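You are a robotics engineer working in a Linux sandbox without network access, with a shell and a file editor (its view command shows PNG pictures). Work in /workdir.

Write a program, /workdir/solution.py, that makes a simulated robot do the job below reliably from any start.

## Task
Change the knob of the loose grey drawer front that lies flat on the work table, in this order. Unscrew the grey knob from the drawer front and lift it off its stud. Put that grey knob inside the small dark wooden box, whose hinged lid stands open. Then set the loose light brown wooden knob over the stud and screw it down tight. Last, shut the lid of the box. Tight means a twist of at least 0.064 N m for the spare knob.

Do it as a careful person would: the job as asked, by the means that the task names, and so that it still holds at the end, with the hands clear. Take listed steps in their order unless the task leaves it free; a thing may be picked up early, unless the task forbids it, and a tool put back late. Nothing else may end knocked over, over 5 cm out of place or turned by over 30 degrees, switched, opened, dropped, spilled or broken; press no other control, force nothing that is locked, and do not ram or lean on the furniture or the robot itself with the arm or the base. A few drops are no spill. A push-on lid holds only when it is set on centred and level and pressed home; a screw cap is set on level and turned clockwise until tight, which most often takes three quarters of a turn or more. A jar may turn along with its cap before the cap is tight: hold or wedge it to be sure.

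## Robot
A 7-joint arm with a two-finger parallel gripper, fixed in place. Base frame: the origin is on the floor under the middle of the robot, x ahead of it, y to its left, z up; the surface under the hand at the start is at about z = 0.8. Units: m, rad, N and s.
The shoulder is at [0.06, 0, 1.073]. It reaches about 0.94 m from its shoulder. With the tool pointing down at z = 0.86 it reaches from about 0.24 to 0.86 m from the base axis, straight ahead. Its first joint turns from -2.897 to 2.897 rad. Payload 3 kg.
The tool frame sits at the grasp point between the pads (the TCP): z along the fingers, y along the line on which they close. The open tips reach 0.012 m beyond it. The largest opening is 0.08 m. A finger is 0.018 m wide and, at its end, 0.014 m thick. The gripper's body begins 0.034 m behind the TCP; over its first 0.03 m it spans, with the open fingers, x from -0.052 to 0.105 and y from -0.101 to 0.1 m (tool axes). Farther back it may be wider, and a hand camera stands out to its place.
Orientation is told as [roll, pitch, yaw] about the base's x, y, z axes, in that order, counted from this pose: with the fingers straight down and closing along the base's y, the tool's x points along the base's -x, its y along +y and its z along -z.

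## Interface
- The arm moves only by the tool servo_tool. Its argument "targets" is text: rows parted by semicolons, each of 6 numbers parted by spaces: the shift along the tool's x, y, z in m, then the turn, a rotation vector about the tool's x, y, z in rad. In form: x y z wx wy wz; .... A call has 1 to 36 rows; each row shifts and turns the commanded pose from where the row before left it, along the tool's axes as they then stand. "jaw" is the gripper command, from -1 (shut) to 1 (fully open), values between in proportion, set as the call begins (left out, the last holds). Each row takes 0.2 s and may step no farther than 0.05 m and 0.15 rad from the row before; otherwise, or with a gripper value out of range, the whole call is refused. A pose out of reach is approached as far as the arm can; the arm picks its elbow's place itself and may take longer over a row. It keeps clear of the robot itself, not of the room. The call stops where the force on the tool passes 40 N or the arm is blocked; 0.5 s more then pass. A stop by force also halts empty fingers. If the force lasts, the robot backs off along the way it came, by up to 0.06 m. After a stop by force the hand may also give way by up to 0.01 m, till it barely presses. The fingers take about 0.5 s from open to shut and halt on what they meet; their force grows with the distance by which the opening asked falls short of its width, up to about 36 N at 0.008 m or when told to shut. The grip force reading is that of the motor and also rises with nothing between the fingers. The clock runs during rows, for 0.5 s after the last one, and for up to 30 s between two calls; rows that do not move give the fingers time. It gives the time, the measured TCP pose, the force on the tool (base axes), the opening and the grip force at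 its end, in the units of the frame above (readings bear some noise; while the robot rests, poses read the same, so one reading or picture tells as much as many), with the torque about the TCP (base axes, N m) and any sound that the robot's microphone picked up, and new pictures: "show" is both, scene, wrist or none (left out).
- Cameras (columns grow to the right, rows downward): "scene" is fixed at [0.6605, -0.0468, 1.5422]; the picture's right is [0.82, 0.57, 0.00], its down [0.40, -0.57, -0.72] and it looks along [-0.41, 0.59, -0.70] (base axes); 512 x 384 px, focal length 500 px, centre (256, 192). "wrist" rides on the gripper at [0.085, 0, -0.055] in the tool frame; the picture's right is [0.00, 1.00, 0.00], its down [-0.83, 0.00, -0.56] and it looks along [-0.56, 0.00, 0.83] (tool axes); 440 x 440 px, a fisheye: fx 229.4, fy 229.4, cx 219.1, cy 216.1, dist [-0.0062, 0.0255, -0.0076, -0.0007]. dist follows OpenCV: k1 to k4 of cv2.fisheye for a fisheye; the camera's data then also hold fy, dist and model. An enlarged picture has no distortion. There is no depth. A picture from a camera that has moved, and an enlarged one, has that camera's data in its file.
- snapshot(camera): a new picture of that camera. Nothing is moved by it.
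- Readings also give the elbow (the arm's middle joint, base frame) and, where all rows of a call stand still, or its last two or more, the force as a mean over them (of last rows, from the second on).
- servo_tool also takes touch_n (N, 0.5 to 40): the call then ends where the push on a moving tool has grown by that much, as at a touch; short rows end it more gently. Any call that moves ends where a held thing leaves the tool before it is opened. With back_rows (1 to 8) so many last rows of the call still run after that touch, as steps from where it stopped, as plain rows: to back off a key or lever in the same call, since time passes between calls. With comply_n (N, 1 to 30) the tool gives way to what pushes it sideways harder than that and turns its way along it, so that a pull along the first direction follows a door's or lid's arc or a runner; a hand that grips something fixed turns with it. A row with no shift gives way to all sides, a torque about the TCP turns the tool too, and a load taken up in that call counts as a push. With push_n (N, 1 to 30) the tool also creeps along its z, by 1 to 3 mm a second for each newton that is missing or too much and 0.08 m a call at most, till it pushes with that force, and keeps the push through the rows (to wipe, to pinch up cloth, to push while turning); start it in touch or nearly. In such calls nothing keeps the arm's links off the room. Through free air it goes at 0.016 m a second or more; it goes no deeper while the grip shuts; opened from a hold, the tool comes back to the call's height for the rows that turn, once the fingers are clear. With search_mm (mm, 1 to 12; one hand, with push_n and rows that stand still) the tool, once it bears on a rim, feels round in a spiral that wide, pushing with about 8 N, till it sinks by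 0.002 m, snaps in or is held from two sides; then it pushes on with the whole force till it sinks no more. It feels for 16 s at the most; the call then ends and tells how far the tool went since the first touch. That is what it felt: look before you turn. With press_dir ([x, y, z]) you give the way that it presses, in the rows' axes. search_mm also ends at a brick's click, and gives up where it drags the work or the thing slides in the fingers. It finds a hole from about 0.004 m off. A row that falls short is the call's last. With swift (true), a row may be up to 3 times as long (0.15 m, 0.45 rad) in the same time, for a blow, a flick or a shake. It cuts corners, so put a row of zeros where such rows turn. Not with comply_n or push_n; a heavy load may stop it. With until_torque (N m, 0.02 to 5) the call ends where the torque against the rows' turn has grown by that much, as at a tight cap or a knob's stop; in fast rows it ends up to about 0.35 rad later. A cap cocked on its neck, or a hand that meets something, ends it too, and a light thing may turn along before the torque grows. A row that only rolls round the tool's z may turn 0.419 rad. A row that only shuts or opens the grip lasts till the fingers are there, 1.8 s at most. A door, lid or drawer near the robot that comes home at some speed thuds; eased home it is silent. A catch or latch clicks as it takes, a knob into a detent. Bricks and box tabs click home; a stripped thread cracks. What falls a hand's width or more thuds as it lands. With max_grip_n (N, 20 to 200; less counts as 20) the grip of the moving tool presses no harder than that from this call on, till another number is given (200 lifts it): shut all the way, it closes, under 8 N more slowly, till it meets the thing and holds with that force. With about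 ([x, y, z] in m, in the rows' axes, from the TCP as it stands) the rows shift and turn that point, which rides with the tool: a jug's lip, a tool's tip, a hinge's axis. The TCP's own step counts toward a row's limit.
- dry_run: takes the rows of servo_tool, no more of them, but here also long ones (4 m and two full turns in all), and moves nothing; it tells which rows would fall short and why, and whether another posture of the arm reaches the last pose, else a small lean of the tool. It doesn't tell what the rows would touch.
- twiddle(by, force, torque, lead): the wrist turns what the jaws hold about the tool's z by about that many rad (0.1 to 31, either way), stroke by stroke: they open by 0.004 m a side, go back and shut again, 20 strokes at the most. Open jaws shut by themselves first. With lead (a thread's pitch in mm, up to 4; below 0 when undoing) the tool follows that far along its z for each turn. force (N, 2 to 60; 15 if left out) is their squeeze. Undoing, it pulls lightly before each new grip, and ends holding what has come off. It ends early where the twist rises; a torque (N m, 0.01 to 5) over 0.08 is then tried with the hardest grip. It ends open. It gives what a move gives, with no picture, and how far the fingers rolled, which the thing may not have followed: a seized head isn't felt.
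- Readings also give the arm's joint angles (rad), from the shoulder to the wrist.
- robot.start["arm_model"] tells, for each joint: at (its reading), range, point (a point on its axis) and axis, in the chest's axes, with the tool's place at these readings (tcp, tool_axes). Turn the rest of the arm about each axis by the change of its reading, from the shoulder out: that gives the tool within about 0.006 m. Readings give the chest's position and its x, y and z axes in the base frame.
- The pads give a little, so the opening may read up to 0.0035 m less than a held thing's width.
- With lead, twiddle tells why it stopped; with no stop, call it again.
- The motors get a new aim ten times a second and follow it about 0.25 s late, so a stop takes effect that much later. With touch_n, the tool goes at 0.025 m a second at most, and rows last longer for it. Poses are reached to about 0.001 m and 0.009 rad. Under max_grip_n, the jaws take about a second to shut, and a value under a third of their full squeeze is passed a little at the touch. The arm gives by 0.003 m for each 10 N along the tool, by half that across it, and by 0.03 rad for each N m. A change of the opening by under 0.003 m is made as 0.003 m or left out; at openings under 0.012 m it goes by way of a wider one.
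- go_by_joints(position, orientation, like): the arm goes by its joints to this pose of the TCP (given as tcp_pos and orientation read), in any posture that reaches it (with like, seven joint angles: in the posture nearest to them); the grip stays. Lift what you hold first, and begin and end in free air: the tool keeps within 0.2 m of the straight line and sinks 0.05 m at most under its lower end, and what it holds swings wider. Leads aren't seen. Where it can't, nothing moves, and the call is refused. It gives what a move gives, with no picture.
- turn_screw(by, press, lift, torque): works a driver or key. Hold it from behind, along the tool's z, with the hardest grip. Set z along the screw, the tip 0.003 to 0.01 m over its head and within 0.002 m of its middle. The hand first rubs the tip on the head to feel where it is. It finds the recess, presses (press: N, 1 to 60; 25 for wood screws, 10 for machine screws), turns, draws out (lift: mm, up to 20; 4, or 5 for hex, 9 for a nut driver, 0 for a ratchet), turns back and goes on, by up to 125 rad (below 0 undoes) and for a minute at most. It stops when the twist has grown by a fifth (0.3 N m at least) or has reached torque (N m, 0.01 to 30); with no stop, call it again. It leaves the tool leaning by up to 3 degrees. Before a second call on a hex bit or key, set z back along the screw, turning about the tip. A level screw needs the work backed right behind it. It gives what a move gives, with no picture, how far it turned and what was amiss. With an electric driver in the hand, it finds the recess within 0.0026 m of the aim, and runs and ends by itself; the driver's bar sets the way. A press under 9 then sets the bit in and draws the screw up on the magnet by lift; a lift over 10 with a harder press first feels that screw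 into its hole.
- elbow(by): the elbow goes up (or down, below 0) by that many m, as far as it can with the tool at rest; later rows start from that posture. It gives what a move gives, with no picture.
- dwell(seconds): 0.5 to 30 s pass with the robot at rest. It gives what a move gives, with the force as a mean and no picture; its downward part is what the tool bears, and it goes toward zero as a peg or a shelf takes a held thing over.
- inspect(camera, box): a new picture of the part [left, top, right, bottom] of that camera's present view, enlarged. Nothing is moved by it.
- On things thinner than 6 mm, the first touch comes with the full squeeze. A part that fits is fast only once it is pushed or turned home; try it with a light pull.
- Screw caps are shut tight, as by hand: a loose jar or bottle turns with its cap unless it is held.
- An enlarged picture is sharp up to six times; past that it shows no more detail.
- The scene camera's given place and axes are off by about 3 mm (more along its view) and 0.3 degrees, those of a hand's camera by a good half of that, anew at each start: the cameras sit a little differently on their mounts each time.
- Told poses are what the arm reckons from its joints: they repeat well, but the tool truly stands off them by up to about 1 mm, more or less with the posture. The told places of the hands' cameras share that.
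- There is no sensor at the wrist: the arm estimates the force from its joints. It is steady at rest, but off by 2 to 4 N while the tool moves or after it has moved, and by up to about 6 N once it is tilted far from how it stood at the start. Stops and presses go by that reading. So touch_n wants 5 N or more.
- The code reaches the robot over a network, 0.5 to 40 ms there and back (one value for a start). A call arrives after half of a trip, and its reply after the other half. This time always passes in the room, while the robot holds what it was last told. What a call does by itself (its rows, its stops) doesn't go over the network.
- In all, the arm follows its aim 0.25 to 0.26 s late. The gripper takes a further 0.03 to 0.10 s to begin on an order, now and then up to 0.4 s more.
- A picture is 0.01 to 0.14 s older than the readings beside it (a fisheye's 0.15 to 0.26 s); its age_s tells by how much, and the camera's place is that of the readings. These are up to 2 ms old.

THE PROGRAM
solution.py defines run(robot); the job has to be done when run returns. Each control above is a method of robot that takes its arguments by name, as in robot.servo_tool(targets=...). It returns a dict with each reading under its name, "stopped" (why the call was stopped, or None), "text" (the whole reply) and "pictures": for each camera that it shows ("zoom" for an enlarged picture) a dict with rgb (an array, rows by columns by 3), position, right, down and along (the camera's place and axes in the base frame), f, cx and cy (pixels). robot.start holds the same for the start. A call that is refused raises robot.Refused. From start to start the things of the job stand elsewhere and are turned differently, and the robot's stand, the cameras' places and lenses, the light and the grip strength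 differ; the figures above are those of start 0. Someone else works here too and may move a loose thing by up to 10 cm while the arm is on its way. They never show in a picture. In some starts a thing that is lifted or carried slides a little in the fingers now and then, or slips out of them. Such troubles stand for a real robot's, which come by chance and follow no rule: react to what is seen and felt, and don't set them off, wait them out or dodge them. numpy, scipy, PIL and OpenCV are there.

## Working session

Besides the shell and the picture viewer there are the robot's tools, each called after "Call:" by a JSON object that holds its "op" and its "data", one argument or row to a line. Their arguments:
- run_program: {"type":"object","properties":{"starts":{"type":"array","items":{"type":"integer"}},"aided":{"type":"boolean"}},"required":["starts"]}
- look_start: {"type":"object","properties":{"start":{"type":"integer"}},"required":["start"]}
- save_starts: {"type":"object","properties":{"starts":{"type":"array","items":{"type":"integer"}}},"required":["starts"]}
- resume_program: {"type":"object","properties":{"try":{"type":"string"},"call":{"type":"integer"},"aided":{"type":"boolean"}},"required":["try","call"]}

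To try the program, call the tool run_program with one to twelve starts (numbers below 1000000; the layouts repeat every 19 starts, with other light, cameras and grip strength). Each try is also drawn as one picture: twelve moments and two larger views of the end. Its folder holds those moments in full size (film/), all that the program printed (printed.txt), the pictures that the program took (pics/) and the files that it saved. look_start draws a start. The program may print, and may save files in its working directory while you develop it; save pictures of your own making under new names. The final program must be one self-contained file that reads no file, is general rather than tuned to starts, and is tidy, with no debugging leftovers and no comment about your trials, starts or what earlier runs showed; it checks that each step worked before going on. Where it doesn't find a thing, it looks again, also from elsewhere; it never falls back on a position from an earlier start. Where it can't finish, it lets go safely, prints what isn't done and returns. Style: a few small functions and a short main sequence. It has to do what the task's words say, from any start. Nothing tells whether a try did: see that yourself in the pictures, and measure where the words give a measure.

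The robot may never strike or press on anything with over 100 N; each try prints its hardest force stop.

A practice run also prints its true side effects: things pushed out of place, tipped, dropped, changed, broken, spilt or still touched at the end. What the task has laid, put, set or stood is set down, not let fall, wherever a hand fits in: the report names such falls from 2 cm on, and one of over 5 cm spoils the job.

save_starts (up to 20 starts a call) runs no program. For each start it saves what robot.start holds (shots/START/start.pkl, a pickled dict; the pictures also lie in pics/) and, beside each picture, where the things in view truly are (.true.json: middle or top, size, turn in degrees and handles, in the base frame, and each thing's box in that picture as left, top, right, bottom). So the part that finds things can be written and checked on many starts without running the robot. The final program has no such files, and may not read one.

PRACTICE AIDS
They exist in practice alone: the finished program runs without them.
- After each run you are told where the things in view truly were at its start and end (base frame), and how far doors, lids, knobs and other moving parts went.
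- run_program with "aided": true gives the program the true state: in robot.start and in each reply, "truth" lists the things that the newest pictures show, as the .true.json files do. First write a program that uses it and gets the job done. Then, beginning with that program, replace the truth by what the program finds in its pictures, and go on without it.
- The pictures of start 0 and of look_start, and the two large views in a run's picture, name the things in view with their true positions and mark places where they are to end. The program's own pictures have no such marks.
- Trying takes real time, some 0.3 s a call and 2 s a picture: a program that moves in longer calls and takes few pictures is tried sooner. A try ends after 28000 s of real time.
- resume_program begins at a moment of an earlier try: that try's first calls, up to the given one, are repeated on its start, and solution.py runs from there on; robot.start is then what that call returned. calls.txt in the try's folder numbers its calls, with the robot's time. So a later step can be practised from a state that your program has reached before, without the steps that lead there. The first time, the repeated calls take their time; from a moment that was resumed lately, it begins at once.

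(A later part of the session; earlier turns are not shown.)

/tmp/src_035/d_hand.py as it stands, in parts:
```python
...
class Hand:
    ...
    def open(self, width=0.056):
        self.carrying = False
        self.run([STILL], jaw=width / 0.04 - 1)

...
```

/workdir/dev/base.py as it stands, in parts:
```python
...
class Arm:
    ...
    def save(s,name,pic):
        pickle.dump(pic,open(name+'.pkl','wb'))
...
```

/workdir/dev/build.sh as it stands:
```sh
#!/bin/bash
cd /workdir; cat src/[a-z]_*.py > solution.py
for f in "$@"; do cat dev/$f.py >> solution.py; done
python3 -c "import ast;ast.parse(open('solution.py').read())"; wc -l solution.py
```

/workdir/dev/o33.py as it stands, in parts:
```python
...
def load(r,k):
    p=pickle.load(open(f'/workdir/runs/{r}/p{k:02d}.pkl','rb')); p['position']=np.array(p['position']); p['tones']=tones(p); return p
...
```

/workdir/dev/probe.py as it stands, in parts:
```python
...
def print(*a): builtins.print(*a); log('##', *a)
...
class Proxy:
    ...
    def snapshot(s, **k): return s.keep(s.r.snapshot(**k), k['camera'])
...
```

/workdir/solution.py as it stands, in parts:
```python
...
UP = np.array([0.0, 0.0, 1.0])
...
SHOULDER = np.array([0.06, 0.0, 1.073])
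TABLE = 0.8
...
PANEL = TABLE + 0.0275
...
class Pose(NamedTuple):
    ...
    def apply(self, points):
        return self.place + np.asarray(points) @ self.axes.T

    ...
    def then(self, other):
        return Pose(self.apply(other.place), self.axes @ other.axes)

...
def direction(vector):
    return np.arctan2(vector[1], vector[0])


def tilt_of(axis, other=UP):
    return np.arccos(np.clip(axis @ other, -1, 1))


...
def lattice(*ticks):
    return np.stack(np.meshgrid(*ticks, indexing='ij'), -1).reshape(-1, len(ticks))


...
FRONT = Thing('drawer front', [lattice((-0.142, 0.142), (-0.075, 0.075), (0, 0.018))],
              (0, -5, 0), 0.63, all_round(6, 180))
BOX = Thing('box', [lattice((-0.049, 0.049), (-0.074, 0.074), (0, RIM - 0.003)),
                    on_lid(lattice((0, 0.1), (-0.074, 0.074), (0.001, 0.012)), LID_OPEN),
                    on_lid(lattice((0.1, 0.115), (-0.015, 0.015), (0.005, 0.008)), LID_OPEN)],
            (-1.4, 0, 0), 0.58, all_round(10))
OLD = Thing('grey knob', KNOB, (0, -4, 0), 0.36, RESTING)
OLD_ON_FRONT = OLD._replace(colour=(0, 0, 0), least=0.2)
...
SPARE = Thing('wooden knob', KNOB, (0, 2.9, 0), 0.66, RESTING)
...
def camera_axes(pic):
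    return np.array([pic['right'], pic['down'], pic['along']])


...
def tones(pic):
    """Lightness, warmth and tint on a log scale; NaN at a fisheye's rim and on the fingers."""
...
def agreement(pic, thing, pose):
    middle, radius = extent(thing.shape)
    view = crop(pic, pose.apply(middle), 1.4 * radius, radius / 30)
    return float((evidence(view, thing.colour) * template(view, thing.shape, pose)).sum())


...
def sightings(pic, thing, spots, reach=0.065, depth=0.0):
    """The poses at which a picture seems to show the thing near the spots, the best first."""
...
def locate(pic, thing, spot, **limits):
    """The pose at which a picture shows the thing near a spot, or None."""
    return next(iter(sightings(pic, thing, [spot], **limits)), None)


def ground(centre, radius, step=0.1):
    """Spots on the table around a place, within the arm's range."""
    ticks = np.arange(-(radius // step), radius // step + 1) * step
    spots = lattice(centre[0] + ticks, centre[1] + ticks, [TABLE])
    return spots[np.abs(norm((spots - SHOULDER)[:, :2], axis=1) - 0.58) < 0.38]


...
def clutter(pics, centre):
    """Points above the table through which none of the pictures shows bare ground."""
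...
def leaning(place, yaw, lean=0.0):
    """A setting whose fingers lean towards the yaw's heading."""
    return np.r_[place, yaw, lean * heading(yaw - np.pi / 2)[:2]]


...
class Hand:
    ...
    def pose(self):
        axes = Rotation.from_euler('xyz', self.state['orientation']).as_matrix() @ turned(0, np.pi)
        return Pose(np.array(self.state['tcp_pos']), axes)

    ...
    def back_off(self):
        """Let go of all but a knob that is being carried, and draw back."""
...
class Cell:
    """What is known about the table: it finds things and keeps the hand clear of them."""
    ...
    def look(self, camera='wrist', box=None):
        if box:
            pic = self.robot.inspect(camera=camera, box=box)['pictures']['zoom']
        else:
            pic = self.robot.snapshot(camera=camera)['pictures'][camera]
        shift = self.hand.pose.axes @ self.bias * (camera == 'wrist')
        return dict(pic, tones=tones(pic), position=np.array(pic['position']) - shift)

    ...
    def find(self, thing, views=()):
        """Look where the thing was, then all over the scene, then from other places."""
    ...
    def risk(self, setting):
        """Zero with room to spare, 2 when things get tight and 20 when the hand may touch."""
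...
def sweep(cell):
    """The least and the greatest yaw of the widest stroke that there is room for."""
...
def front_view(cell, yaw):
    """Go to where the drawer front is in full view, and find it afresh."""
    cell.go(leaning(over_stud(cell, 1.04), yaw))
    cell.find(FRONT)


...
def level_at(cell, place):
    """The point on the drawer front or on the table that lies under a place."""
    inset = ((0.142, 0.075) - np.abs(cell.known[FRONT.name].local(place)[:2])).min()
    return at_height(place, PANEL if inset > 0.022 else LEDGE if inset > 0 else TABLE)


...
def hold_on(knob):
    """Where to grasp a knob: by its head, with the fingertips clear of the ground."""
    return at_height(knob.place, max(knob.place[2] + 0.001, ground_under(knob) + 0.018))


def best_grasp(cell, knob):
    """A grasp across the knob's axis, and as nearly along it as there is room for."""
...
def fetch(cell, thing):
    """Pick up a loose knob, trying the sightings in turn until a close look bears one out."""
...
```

View /workdir/runs/041_start501/film.png

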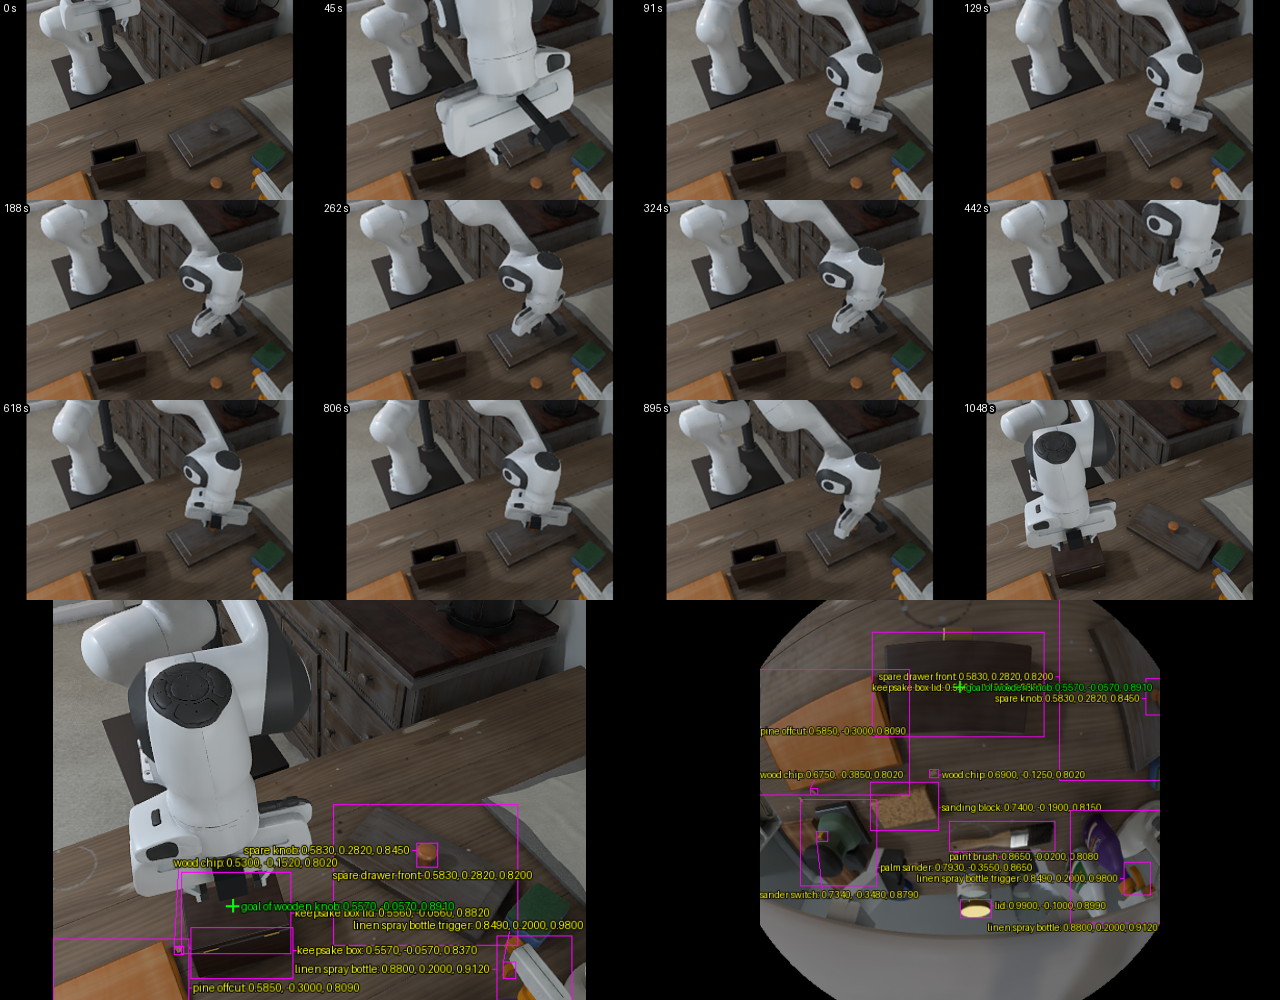

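```bash
cd /workdir; ls runs/041_start501/pics | grep png | tr '\n' ' '; echo; ls runs/041_start504/pics | grep png | tr '\n' ' '; echo; ls runs/041_start510/pics | grep png | tr '\n' ' '; cat runs/041_start501/pics/008_wrist.json
```

```text
000_scene.png 000_wrist.png 001_scene.png 007_wrist.png 011_wrist.png 014_wrist.png 018_wrist.png 021_wrist.png 025_wrist.png 029_wrist.png 032_wrist.png 037_wrist.png 041_zoom.png 187_wrist.png 190_wrist.png 199_wrist.png 201_wrist.png 210_wrist.png 213_zoom.png 219_wrist.png 221_wrist.png 230_wrist.png 232_wrist.png 242_wrist.png 244_wrist.png 246_scene.png 250_wrist.png 258_wrist.png 259_zoom.png 262_wrist.png 266_zoom.png 269_zoom.png 272_zoom.png 275_zoom.png 278_zoom.png 282_wrist.png 285_zoom.png 288_zoom.png 296_zoom.png 299_zoom.png 302_zoom.png 305_zoom.png 308_wrist.png 310_wrist.png 317_zoom.png 644_zoom.png 647_wrist.png 650_wrist.png 651_zoom.png 662_wrist.png 
000_scene.png 000_wrist.png 001_scene.png 002_wrist.png 009_wrist.png 013_wrist.png 016_wrist.png 020_wrist.png 023_wrist.png 027_wrist.png 030_wrist.png 034_wrist.png 039_wrist.png 043_zoom.png 189_wrist.png 192_wrist.png 201_wrist.png 203_wrist.png 213_wrist.png 215_wrist.png 225_wrist.png 227_wrist.png 229_scene.png 236_wrist.png 237_zoom.png 241_wrist.png 242_zoom.png 245_zoom.png 249_zoom.png 252_zoom.png 256_zoom.png 260_zoom.png 263_zoom.png 268_scene.png 275_wrist.png 276_zoom.png 280_wrist.png 281_zoom.png 284_zoom.png 287_zoom.png 290_wrist.png 291_zoom.png 292_zoom.png 293_zoom.png 297_zoom.png 302_scene.png 305_wrist.png 312_wrist.png 313_zoom.png 317_wrist.png 320_zoom.png 323_zoom.png 326_zoom.png 329_zoom.png 332_zoom.png 336_wrist.png 339_zoom.png 342_zoom.png 350_zoom.png 358_wrist.png 361_zoom.png 364_wrist.png 368_zoom.png 371_zoom.png 386_wrist.png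 389_zoom.png 392_wrist.png 395_zoom.png 399_zoom.png 413_wrist.png 416_zoom.png 420_wrist.png 423_zoom.png 426_zoom.png 441_wrist.png 444_zoom.png 447_wrist.png 451_zoom.png 454_zoom.png 467_wrist.png 470_zoom.png 474_wrist.png 477_zoom.png 480_zoom.png 495_wrist.png 498_zoom.png 501_wrist.png 504_zoom.png 519_wrist.png 522_zoom.png 525_wrist.png 528_zoom.png 543_wrist.png 546_zoom.png 549_wrist.png 553_zoom.png 567_wrist.png 570_zoom.png 573_wrist.png 577_zoom.png 591_wrist.png 594_zoom.png 597_wrist.png 600_zoom.png 
000_scene.png 000_wrist.png 001_scene.png 008_wrist.png 012_wrist.png 015_wrist.png 019_wrist.png 022_wrist.png 026_wrist.png 030_wrist.png 033_wrist.png 038_wrist.png 042_zoom.png 188_wrist.png 191_wrist.png 200_wrist.png 202_wrist.png 212_wrist.png 214_wrist.png 224_wrist.png 226_wrist.png 228_scene.png 235_wrist.png 236_zoom.png 240_wrist.png 241_zoom.png 244_zoom.png 253_wrist.png 254_zoom.png 257_wrist.png 258_zoom.png 261_zoom.png 270_wrist.png 271_zoom.png 274_wrist.png 275_zoom.png 280_wrist.png 281_zoom.png 282_zoom.png 283_zoom.png 286_wrist.png 287_zoom.png 288_zoom.png 289_zoom.png 292_wrist.png 293_zoom.png 294_zoom.png 295_zoom.png 298_wrist.png 299_zoom.png 300_zoom.png 301_zoom.png 304_wrist.png 305_zoom.png 306_zoom.png 307_zoom.png 311_wrist.png 312_zoom.png 313_zoom.png 314_zoom.png 317_wrist.png 318_zoom.png 319_zoom.png 320_zoom.png 323_wrist.png 324_zoom.png 325_zoom.png 326_zoom.png 334_wrist.png 335_zoom.png 338_wrist.png 339_zoom.png 342_zoom.png 351_wrist.png 352_zoom.png 355_wrist.png 356_zoom.png 359_zoom.png 368_wrist.png 369_zoom.png 372_wrist.png 373_zoom.png 376_zoom.png 380_zoom.png 383_wrist.png 384_zoom.png 385_zoom.png 386_zoom.png 389_wrist.png 390_zoom.png 391_zoom.png 392_zoom.png 395_wrist.png 396_zoom.png 397_zoom.png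 398_zoom.png 401_wrist.png 402_zoom.png 403_zoom.png 404_zoom.png 409_zoom.png 412_zoom.png 421_wrist.png 422_zoom.png 425_wrist.png 426_zoom.png 429_zoom.png 432_wrist.png 433_zoom.png 434_zoom.png 435_zoom.png 438_wrist.png 439_zoom.png 440_zoom.png 441_zoom.png 445_wrist.png 446_zoom.png 447_zoom.png 448_zoom.png 451_wrist.png 452_zoom.png 453_zoom.png 454_zoom.png 457_zoom.png 460_zoom.png 463_zoom.png 474_wrist.png 475_zoom.png 478_wrist.png 479_zoom.png 482_zoom.png 486_wrist.png 487_zoom.png 488_zoom.png 489_zoom.png 493_zoom.png 496_wrist.png 497_zoom.png 498_zoom.png 499_zoom.png 502_wrist.png 503_zoom.png 504_zoom.png 505_zoom.png 508_wrist.png 509_zoom.png 510_zoom.png 511_zoom.png 514_wrist.png 515_zoom.png 516_zoom.png 517_zoom.png 520_wrist.png 521_zoom.png 522_zoom.png 523_zoom.png 526_wrist.png 527_zoom.png 528_zoom.png 529_zoom.png 532_wrist.png 533_zoom.png 534_zoom.png 535_zoom.png 543_wrist.png 544_zoom.png 547_wrist.png 548_zoom.png 551_zoom.png 559_wrist.png 560_zoom.png 564_wrist.png 565_zoom.png 568_zoom.png 576_wrist.png 577_zoom.png 580_wrist.png 581_zoom.png 584_zoom.png 588_wrist.png 589_zoom.png 590_zoom.png 591_zoom.png 594_zoom.png 597_zoom.png cat: runs/041_start501/pics/008_wrist.json: No such file or directory
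```

```bash
cd /workdir; awk '{d=$2-p; p=$2; printf "%s:%.1f ", $1, d} END{print ""}' runs/041_start501/calls.txt | tr ' ' '\n' | sed -n '440,600p' | tr '\n' ' '; echo; sed -n '560,600p' runs/041_start501/calls.txt | tr '\n' ';'; cat runs/041_start501/pics/644_zoom.json
cat > dev/mp.py <<'EOF'
import sys,glob
from PIL import Image, ImageDraw
run=sys.argv[1]; ids=sys.argv[2:]; S=320; C=5
fs=[glob.glob(f'/workdir/runs/{run}/pics/{int(i):03d}_*.png')[0] for i in ids]
W=Image.new('RGB',(S*C,S*((len(fs)+C-1)//C)))
for i,f in enumerate(fs):
    im=Image.open(f).convert('RGB').resize((S,S),Image.LANCZOS).point(lambda v:int(255*(v/255)**.7)); ImageDraw.Draw(im).text((3,3),f.split('/')[-1],fill=(255,255,0)); W.paste(im,(S*(i%C),S*(i//C)))
W.save('/tmp/a.png')
EOF
python3 dev/mp.py 041_start504 350 361 368 371 389 395 399 416 423 426 444 451 454 470 477 480 498 504 522 528
```

```text
440:1.5 441:1.1 442:5.3 443:1.3 444:2.7 445:1.2 446:1.5 447:1.1 448:1.5 449:0.9 450:1.1 451:1.3 452:1.9 453:0.9 454:0.8 455:1.1 456:1.3 457:1.9 458:0.9 459:0.7 460:0.9 461:1.1 462:1.7 463:1.2 464:6.9 465:1.3 466:2.8 467:1.1 468:1.6 469:1.1 470:6.5 471:1.3 472:2.7 473:1.1 474:1.5 475:1.2 476:5.3 477:1.3 478:2.7 479:1.1 480:1.6 481:1.1 482:4.1 483:0.9 484:1.1 485:1.5 486:2.0 487:0.9 488:0.7 489:1.1 490:1.3 491:1.9 492:0.9 493:0.8 494:1.7 495:1.1 496:1.5 497:1.1 498:5.3 499:1.4 500:2.7 501:1.1 502:1.5 503:1.1 504:3.5 505:0.9 506:1.1 507:1.5 508:1.9 509:0.9 510:0.8 511:1.1 512:1.3 513:1.9 514:0.9 515:0.7 516:1.5 517:1.2 518:1.5 519:1.1 520:1.5 521:0.9 522:1.1 523:1.3 524:1.9 525:0.9 526:0.7 527:1.1 528:1.4 529:1.9 530:1.3 531:0.7 532:1.1 533:1.1 534:1.7 535:1.1 536:5.4 537:1.3 538:2.7 539:1.1 540:1.5 541:1.1 542:5.6 543:0.9 544:1.1 545:1.3 546:1.9 547:0.9 548:0.7 549:1.2 550:1.3 551:1.9 552:0.9 553:0.7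 554:2.3 555:1.1 556:1.8 557:1.1 558:5.7 559:1.3 560:2.7 561:1.1 562:1.6 563:1.1 564:2.0 565:0.9 566:1.1 567:1.4 568:1.9 569:0.9 570:0.7 571:1.1 572:1.3 573:1.9 574:0.9 575:0.8 576:1.3 577:1.1 578:1.5 579:1.1 580:6.0 581:0.9 582:1.1 583:1.3 584:1.9 585:0.9 586:0.8 587:1.1 588:1.3 589:1.3 590:0.9 591:1.8 592:1.1 593:0.1 594:4.4 595:1.1 596:0.1 597:1.6 598:1.1 599:0.0 600:1.5 
560 966.2 s servo_tool;561 967.3 s servo_tool;562 968.9 s servo_tool;563 970.0 s servo_tool;564 972.0 s servo_tool;565 972.9 s servo_tool;566 974.0 s servo_tool;567 975.4 s servo_tool;568 977.3 s servo_tool;569 978.2 s servo_tool;570 978.9 s servo_tool;571 980.0 s servo_tool;572 981.3 s servo_tool;573 983.2 s servo_tool;574 984.1 s servo_tool;575 984.9 s servo_tool;576 986.2 s servo_tool;577 987.3 s servo_tool;578 988.8 s servo_tool;579 989.9 s servo_tool;580 995.9 s servo_tool;581 996.8 s servo_tool;582 997.9 s servo_tool;583 999.2 s servo_tool;584 1001.1 s servo_tool;585 1002.0 s servo_tool;586 1002.8 s servo_tool;587 1003.9 s servo_tool;588 1005.2 s servo_tool;589 1006.5 s servo_tool;590 1007.4 s servo_tool;591 1009.2 s servo_tool;592 1010.3 s servo_tool;593 1010.4 s inspect;594 1014.8 s servo_tool;595 1015.9 s servo_tool;596 1016.0 s snapshot;597 1017.6 s servo_tool;598 1018.7 s servo_tool;599 1018.7 s snapshot;600 1020.2 s inspect;{"position": [0.5067, 0.3235, 0.961], "right": [0.4793, 0.8776, 0.0011], "down": [0.7252, -0.3968, 0.5627], "along": [0.4943, -0.2689, -0.8266], "f": 588.0, "cx": 226.4, "cy": 150.5, "age_s": 0.202}
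```

View /tmp/a.png

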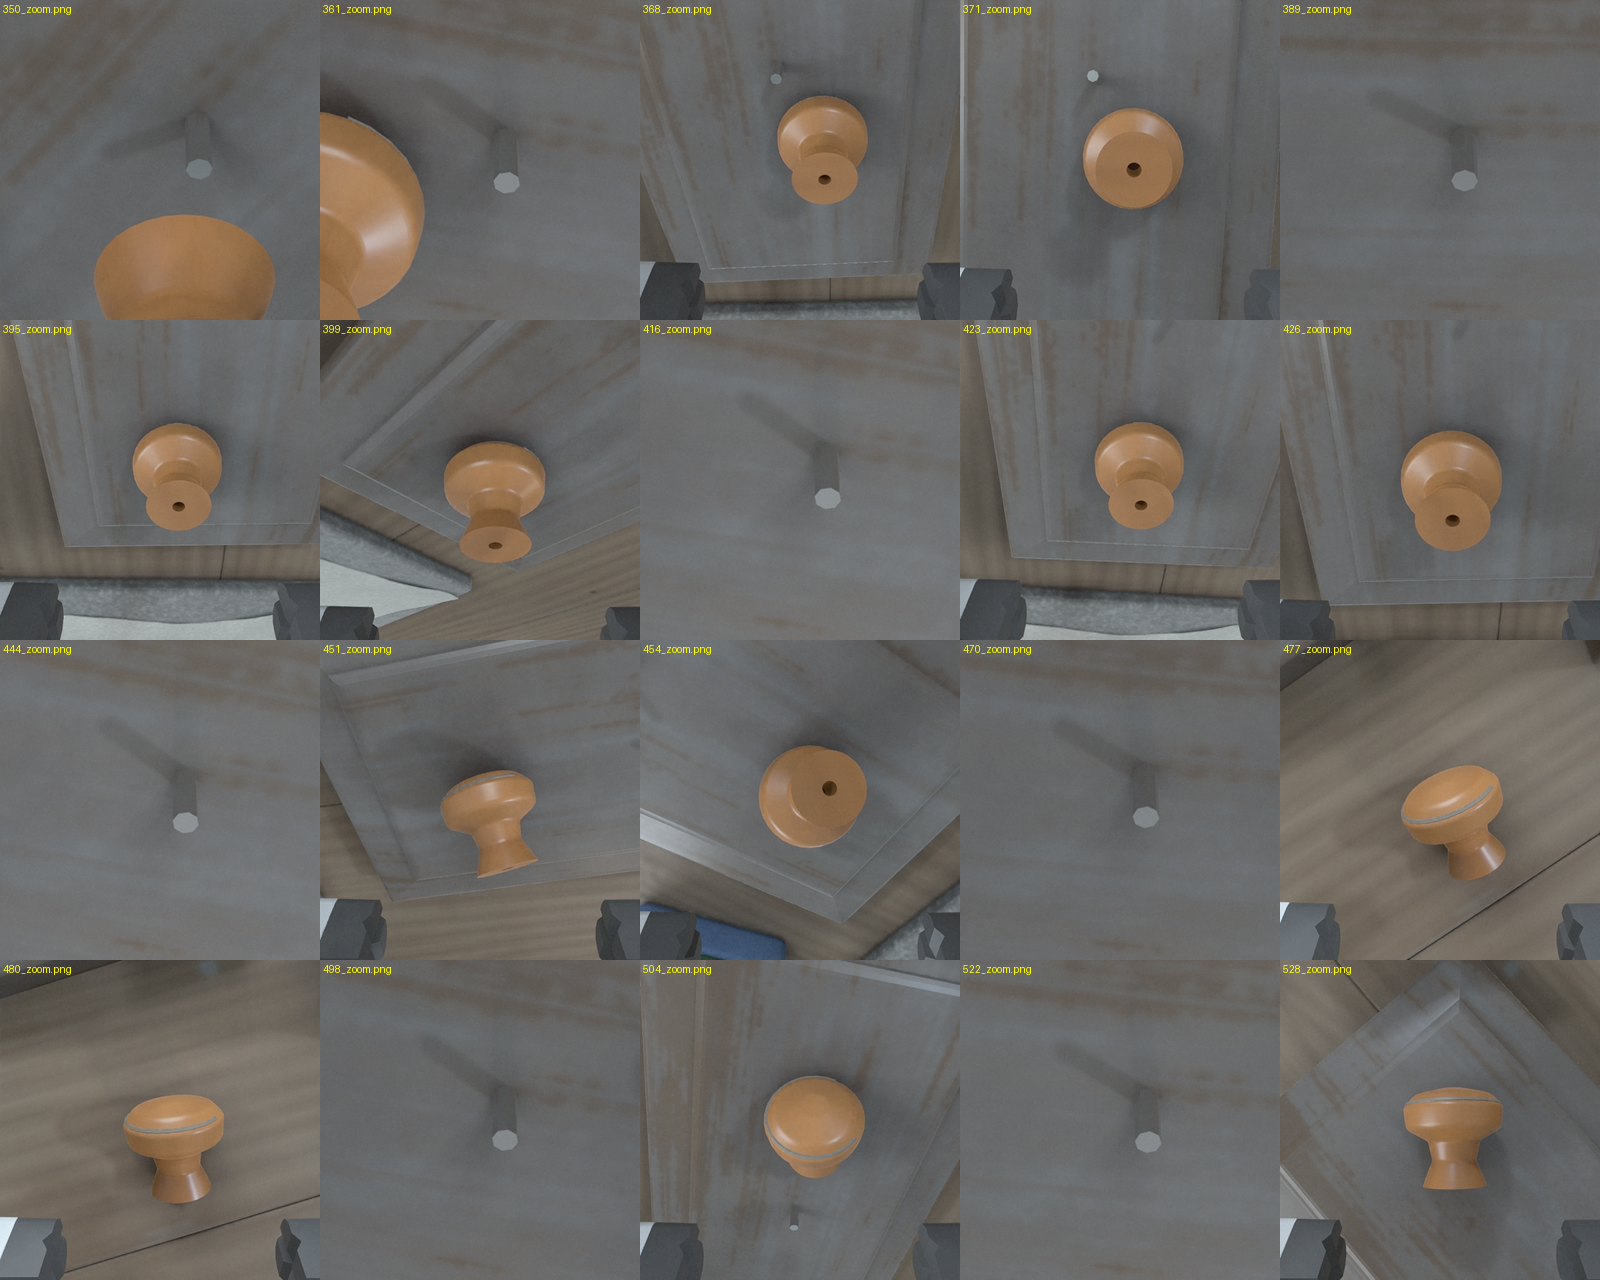

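```bash
cd /workdir; python3 dev/mp.py 041_start510 240 241 244 258 261 275 280 281 282 283 326 342 359 376 380 409 412 457 463 597
```

```text
(no output)
```

View /tmp/a.png

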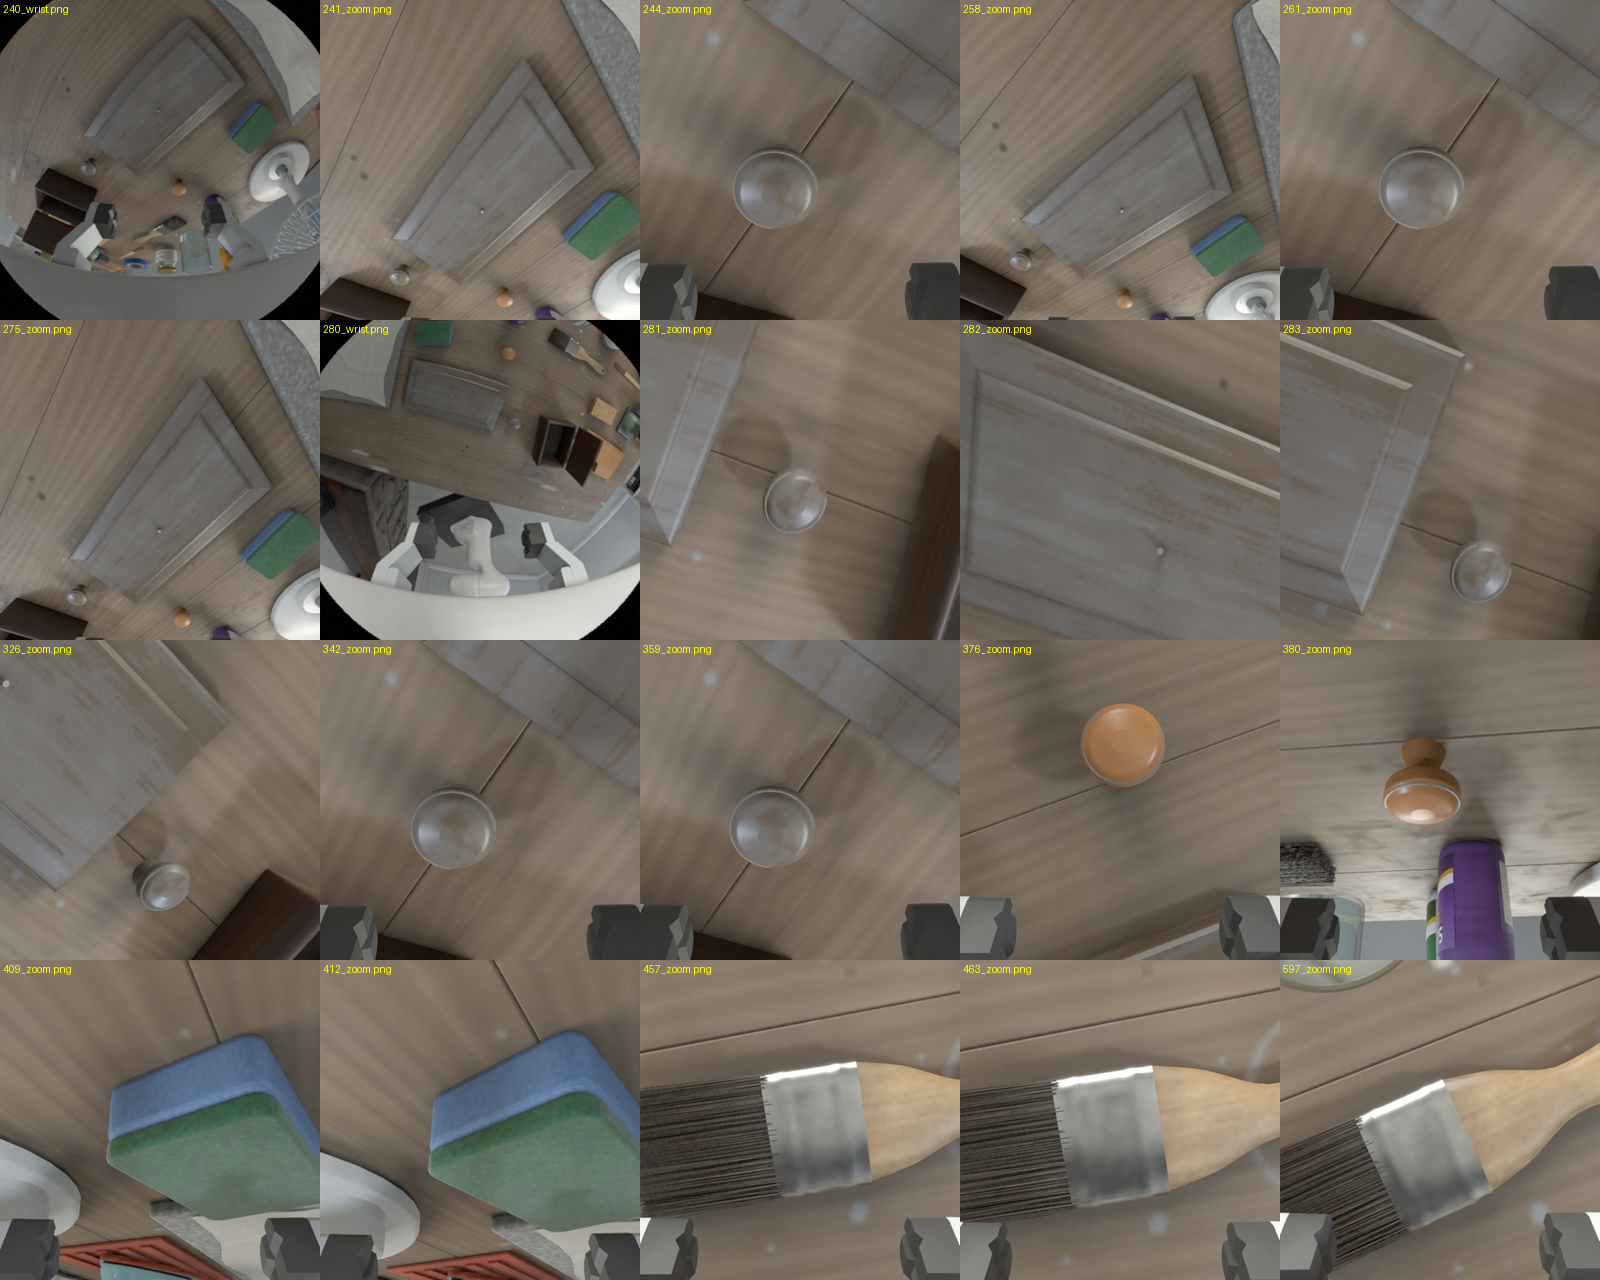

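View /workdir/runs/041_start510/film.png

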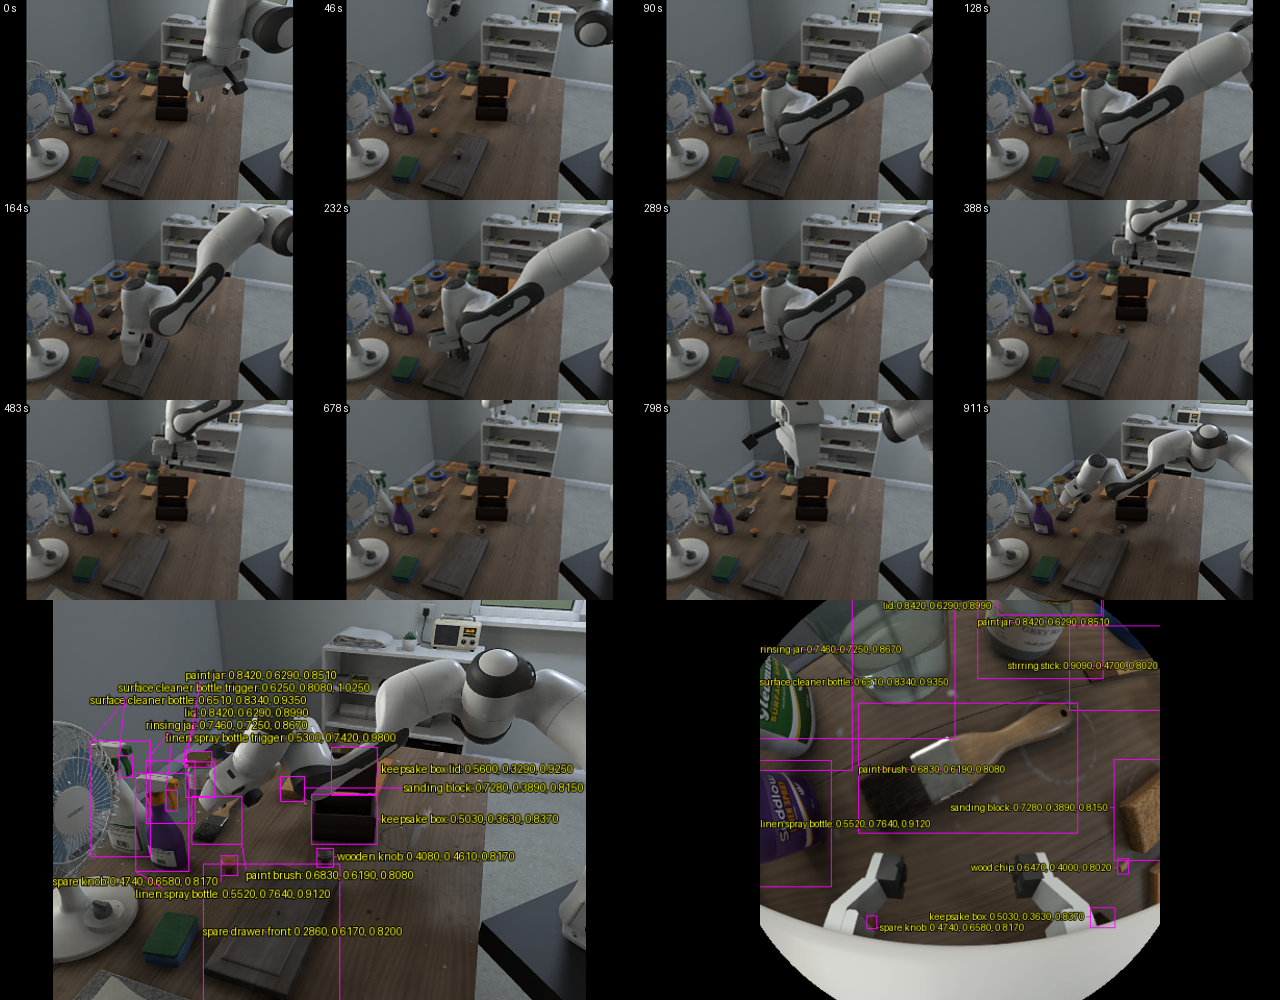

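```bash
cd /workdir; cat runs/041_start510/pics/008_wrist.json; echo; cat > dev/state.py <<'EOF'


import glob, json
from PIL import Image
def load_pic(f):
    p = json.load(open(f[:-4] + '.json')); p['rgb'] = np.array(Image.open(f).convert('RGB'))
    p['position'] = np.array(p['position']); p['tones'] = tones(p); return p
def tool_of(p):
    M = np.array([[0, 1, 0], [-.83, 0, -.56], [-.56, 0, .83]]); M /= norm(M, axis=1)[:, None]
    axes = camera_axes(p).T @ M
    return Pose(p['position'] - axes @ np.array([.085, 0, -.055]), axes)
def rebuild(cell, run, upto=10 ** 6):
    fs = sorted(glob.glob(f'/workdir/runs/{run}/pics/*.png')); scene = load_pic(fs[2])
    pics = [p for p in map(load_pic, [f for f in fs[3:14] if 'wrist' in f]) if p['position'][2] > 1.22 and int(p['position'][2] < 1.4)][-8:]
    for i, p in enumerate(pics):
        t = tool_of(p).place; p['station'] = leaning(t, direction(t - SHOULDER) + np.pi, -.4 * (i > 3))
    c = np.array([.4, .4, 0]); cell.survey = pics
    for th in FRONT, BOX: cell.known[th.name] = [q for p in (scene, load_pic(fs[1])) for q in sightings(p, th, ground(c, .9))][0]
    front, box = cell.known[FRONT.name].place, cell.known[BOX.name].place
    cell.clutter = clutter([scene, *pics], (front + box) / 2)
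    cell.find(FRONT, [(pics[1], ground(front, 0.21))]); cell.find(BOX, [(pics[2], ground(box, 0.21))])
    cell.find(SPARE, [(pic, ground(front, 0.45)) for pic in pics[1:]])
EOF
cat > /tmp/o510.py <<'EOF'
import sys; sys.path.insert(0,'/workdir')
exec(open('/workdir/solution.py').read()); exec(open('/workdir/dev/state.py').read())
np.set_printoptions(precision=3,suppress=True,linewidth=200)
cell=Cell.__new__(Cell); cell.known={}; cell.lots=np.random.default_rng(0); cell.blocked=[]; cell.tried=[]
class H: pose=Pose(np.zeros(3))
cell.hand=H
R='041_start510'; rebuild(cell,R); print(cell.known)
P=lambda n: load_pic(glob.glob(f'/workdir/runs/{R}/pics/{n:03d}_*.png')[0])
front=cell.known[FRONT.name]=sightings(P(240),FRONT,ground(cell.known[FRONT.name].place,.21))[0]
panel = front.apply(lattice((-0.09, 0, 0.09), (-0.03, 0.03), [PANEL - TABLE]))
for n,m in (241,244),(258,261),(339,342):
    ss=sightings(P(n),OLD_ON_FRONT,panel)
    for s in ss[:3]: print(n,'sighting',s.place,np.degrees(tilt_of(s.axes[:,2])),agreement(P(n),OLD_ON_FRONT,s))
    g=best_grasp(cell,ss[0]); print(' grasp',g,cell.risk(g))
    lv=level_at(cell,ss[0].place); k=locate(P(m),OLD_ON_FRONT if lv[2]>TABLE else OLD,lv,reach=.025)
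    print(' level',lv,'knob',k.place,np.degrees(tilt_of(k.axes[:,2])),agreement(P(m),OLD,k))
    g2=np.r_[hold_on(k),g[3:]]; print(' final',g2,cell.risk(g2)); cell.blocked.append(g2)
EOF
python3 /tmp/o510.py
```

```text
{"position": [0.1612, 0.6965, 1.3064], "right": [0.9895, -0.1443, 0.0], "down": [-0.1194, -0.8187, 0.5617], "along": [-0.081, -0.5558, -0.8274], "f": 229.4, "cx": 219.1, "cy": 216.1, "fy": 229.4, "dist": [-0.0062, 0.0255, -0.0076, -0.0007], "model": "fisheye", "age_s": 0.23}
{'drawer front': Pose(place=array([0.286, 0.619, 0.8  ]), axes=array([[-0.711, -0.703,  0.   ],
       [ 0.703, -0.711,  0.   ],
       [ 0.   ,  0.   ,  1.   ]])), 'box': Pose(place=array([0.501, 0.36 , 0.8  ]), axes=array([[-0.873, -0.487,  0.   ],
       [ 0.487, -0.873,  0.   ],
       [ 0.   ,  0.   ,  1.   ]])), 'wooden knob': Pose(place=array([0.475, 0.658, 0.826]), axes=array([[ 0.999, -0.049,  0.   ],
       [ 0.049,  0.999,  0.   ],
       [ 0.   ,  0.   ,  1.   ]]))}
241 sighting [0.395 0.473 0.841] 154.6986046853223 0.22019490599632263
241 sighting [0.169 0.723 0.841] 154.69860468532227 0.20968490839004517
 grasp [ 0.395  0.473  0.846 -0.196  0.039  0.196] 0.0
 level [0.395 0.473 0.8  ] knob [0.415 0.455 0.813] 154.69860468532227 0.6395690441131592
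 final [ 0.415  0.455  0.819 -0.196  0.039  0.196] 15.920088414802919
258 sighting [0.449 0.649 0.845] 68.7549354156988 0.2512446343898773
258 sighting [0.446 0.65  0.853] 0.0 0.2497212290763855
258 sighting [0.394 0.467 0.841] 154.69860468532227 0.22591263055801392
 grasp [ 0.449  0.649  0.846  3.481  0.233 -0.66 ] 0.0Traceback (most recent call last):
  File "/tmp/o510.py", line 16, in <module>
    print(' level',lv,'knob',k.place,np.degrees(tilt_of(k.axes[:,2])),agreement(P(m),OLD,k))
                             ^^^^^^^
AttributeError: 'NoneType' object has no attribute 'place'
```

```bash
cd /workdir; grep -n "" runs/041_start504/calls.txt | sed -n '305,325p' | tr '\n' ';'; cat > dev/resume.py <<'EOF'


def run(robot):
    global CELL
    start = dict(robot.start, pictures={'wrist': robot.snapshot(camera='wrist')['pictures']['wrist']})
    px = Proxy(robot); px.start = start
    cell = CELL = Cell(px); rebuild(cell, RUN)
    try: exec(SCRIPT, globals(), dict(cell=cell, hand=cell.hand, robot=robot))
    except Exception: log(traceback.format_exc()); raise
def set_aside(cell, _f=set_aside):
    log('   held tilt', np.degrees(tilt_of(cell.hand.pose.then(cell.held).axes[:, 2]))); _f(cell)
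    cell.look(); t = TR.get('spare knob'); log('   aside ->', t and (t['centre'], t.get('tilt')))
def hopen(hand, *a, _f=Hand.open):
    if hand.holding and CELL.held is not None: log('   release tilt', round(np.degrees(tilt_of(hand.pose.then(CELL.held).axes[:, 2]))))
    _f(hand, *a)
Hand.open = hopen
EOF
dev/build.sh probe state resume; cat >> solution.py <<'EOF'
RUN='041_start504'
SCRIPT='''
hand.back_off()
for _ in range(6):
    try:
        if hand.holding: set_aside(cell)
        front_view(cell, sweep(cell)[1]); fetch(cell, SPARE)
        if tilt_of(cell.held.axes[:, 2], -UP) < 0.35: break
    except Mishap as m: log('##', m)
    hand.back_off()
'''
EOF
python3 - <<'EOF'
# picture numbers vs call numbers
L=[l.split() for l in open('/workdir/runs/041_start504/calls.txt')]
print([(l[0],l[3]) for l in L if l[3]!='servo_tool'][50:70])
EOF
```

```text
305:305 547.5 s servo_tool;306:306 548.9 s servo_tool;307:307 550.8 s servo_tool;308:308 557.6 s servo_tool;309:309 558.7 s servo_tool;310:310 558.7 s inspect;311:311 560.1 s servo_tool;312:312 561.7 s servo_tool;313:313 562.8 s servo_tool;314:314 564.3 s servo_tool;315:315 565.6 s servo_tool;316:316 568.5 s servo_tool;317:317 569.6 s servo_tool;318:318 569.6 s snapshot;319:319 573.2 s servo_tool;320:320 574.3 s servo_tool;321:321 574.3 s inspect;322:322 577.6 s servo_tool;323:323 578.8 s servo_tool;324:324 578.8 s snapshot;325:325 596.4 s servo_tool;1248 solution.py
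[('288', 'inspect'), ('291', 'inspect'), ('294', 'inspect'), ('297', 'snapshot'), ('300', 'inspect'), ('303', 'inspect'), ('310', 'inspect'), ('318', 'snapshot'), ('321', 'inspect'), ('324', 'snapshot'), ('327', 'inspect'), ('330', 'inspect'), ('344', 'snapshot'), ('347', 'inspect'), ('350', 'snapshot'), ('353', 'inspect'), ('356', 'inspect'), ('370', 'snapshot'), ('373', 'inspect'), ('376', 'snapshot')]
```

Call:
{"op": "resume_program", "data": {
  "try": "041_start504",
  "call": 321,
  "aided": true
}}

```text
start 504: the program ran to its end; ended at 912 s after 127 calls; force stops 0; side effects: knob tipped; picture: runs/042_start504/film.png
truly, at the start (base frame, m): spare drawer front middle [0.286, 0.619, 0.82], turned 135.0 degrees; wooden knob middle [0.286, 0.619, 0.845], turned 135.0 degrees; keepsake box middle [0.389, 0.375, 0.837], turned 122.0 degrees; keepsake box lid middle [0.333, 0.339, 0.925], turned to 100.0 degrees (shut 0.0, open 100.0)
truly, at the end (base frame, m): spare drawer front middle [0.283, 0.624, 0.82], turned 137.0 degrees; wooden knob middle [0.412, 0.371, 0.826], turned -34.0 degrees; keepsake box middle [0.389, 0.375, 0.837], turned 122.0 degrees; keepsake box lid middle [0.333, 0.339, 0.925], turned to 100.0 degrees (shut 0.0, open 100.0); spare knob middle [0.437, 0.499, 0.817], turned 134.0 degrees; cleaning sponge middle [0.325, 0.806, 0.816]; linen spray bottle trigger middle [0.53, 0.742, 0.98], turned to -0.0 degrees (shut 0.0, open 20.0); linen spray bottle middle [0.552, 0.764, 0.912], turned 45.0 degrees; desk fan speed dial middle [0.421, 0.908, 0.847], turned to 0.0 degrees (shut 0.0, open 120.0); paint brush middle [0.697, 0.598, 0.808], turned 133.0 degrees; desk fan middle [0.47, 0.958, 0.999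], turned -45.0 degrees; pressing mat middle [0.074, 0.937, 0.806], turned 45.0 degrees; linen dresser mat middle [0.074, 0.939, 0.813], its own corners [[0.079, 0.704, 0.815], [0.292, 0.91, 0.813], [0.072, 1.152, 0.815], [-0.141, 0.947, 0.813]], 100% lying open
truly, parts that move: keepsake box lid turns from 0 (shut) to 100 (open) degrees: 100 at the start, 100 to 100 on the way, 100 at the end; linen spray bottle trigger turns from 0 (shut) to 20 (open) degrees: -0 at the start, -0 to -0 on the way, -0 at the end; desk fan vanes turns from 0 (shut) to 180 (open) degrees: 0 at the start, 0 to 0 on the way, 0 at the end; surface cleaner bottle trigger turns from 0 (shut) to 20 (open) degrees: -0 at the start, -0 to -0 on the way, -0 at the end; desk fan speed dial turns from 0 (shut) to 120 (open) degrees: 0 at the start, 0 to 0 on the way, 0 at the end
```

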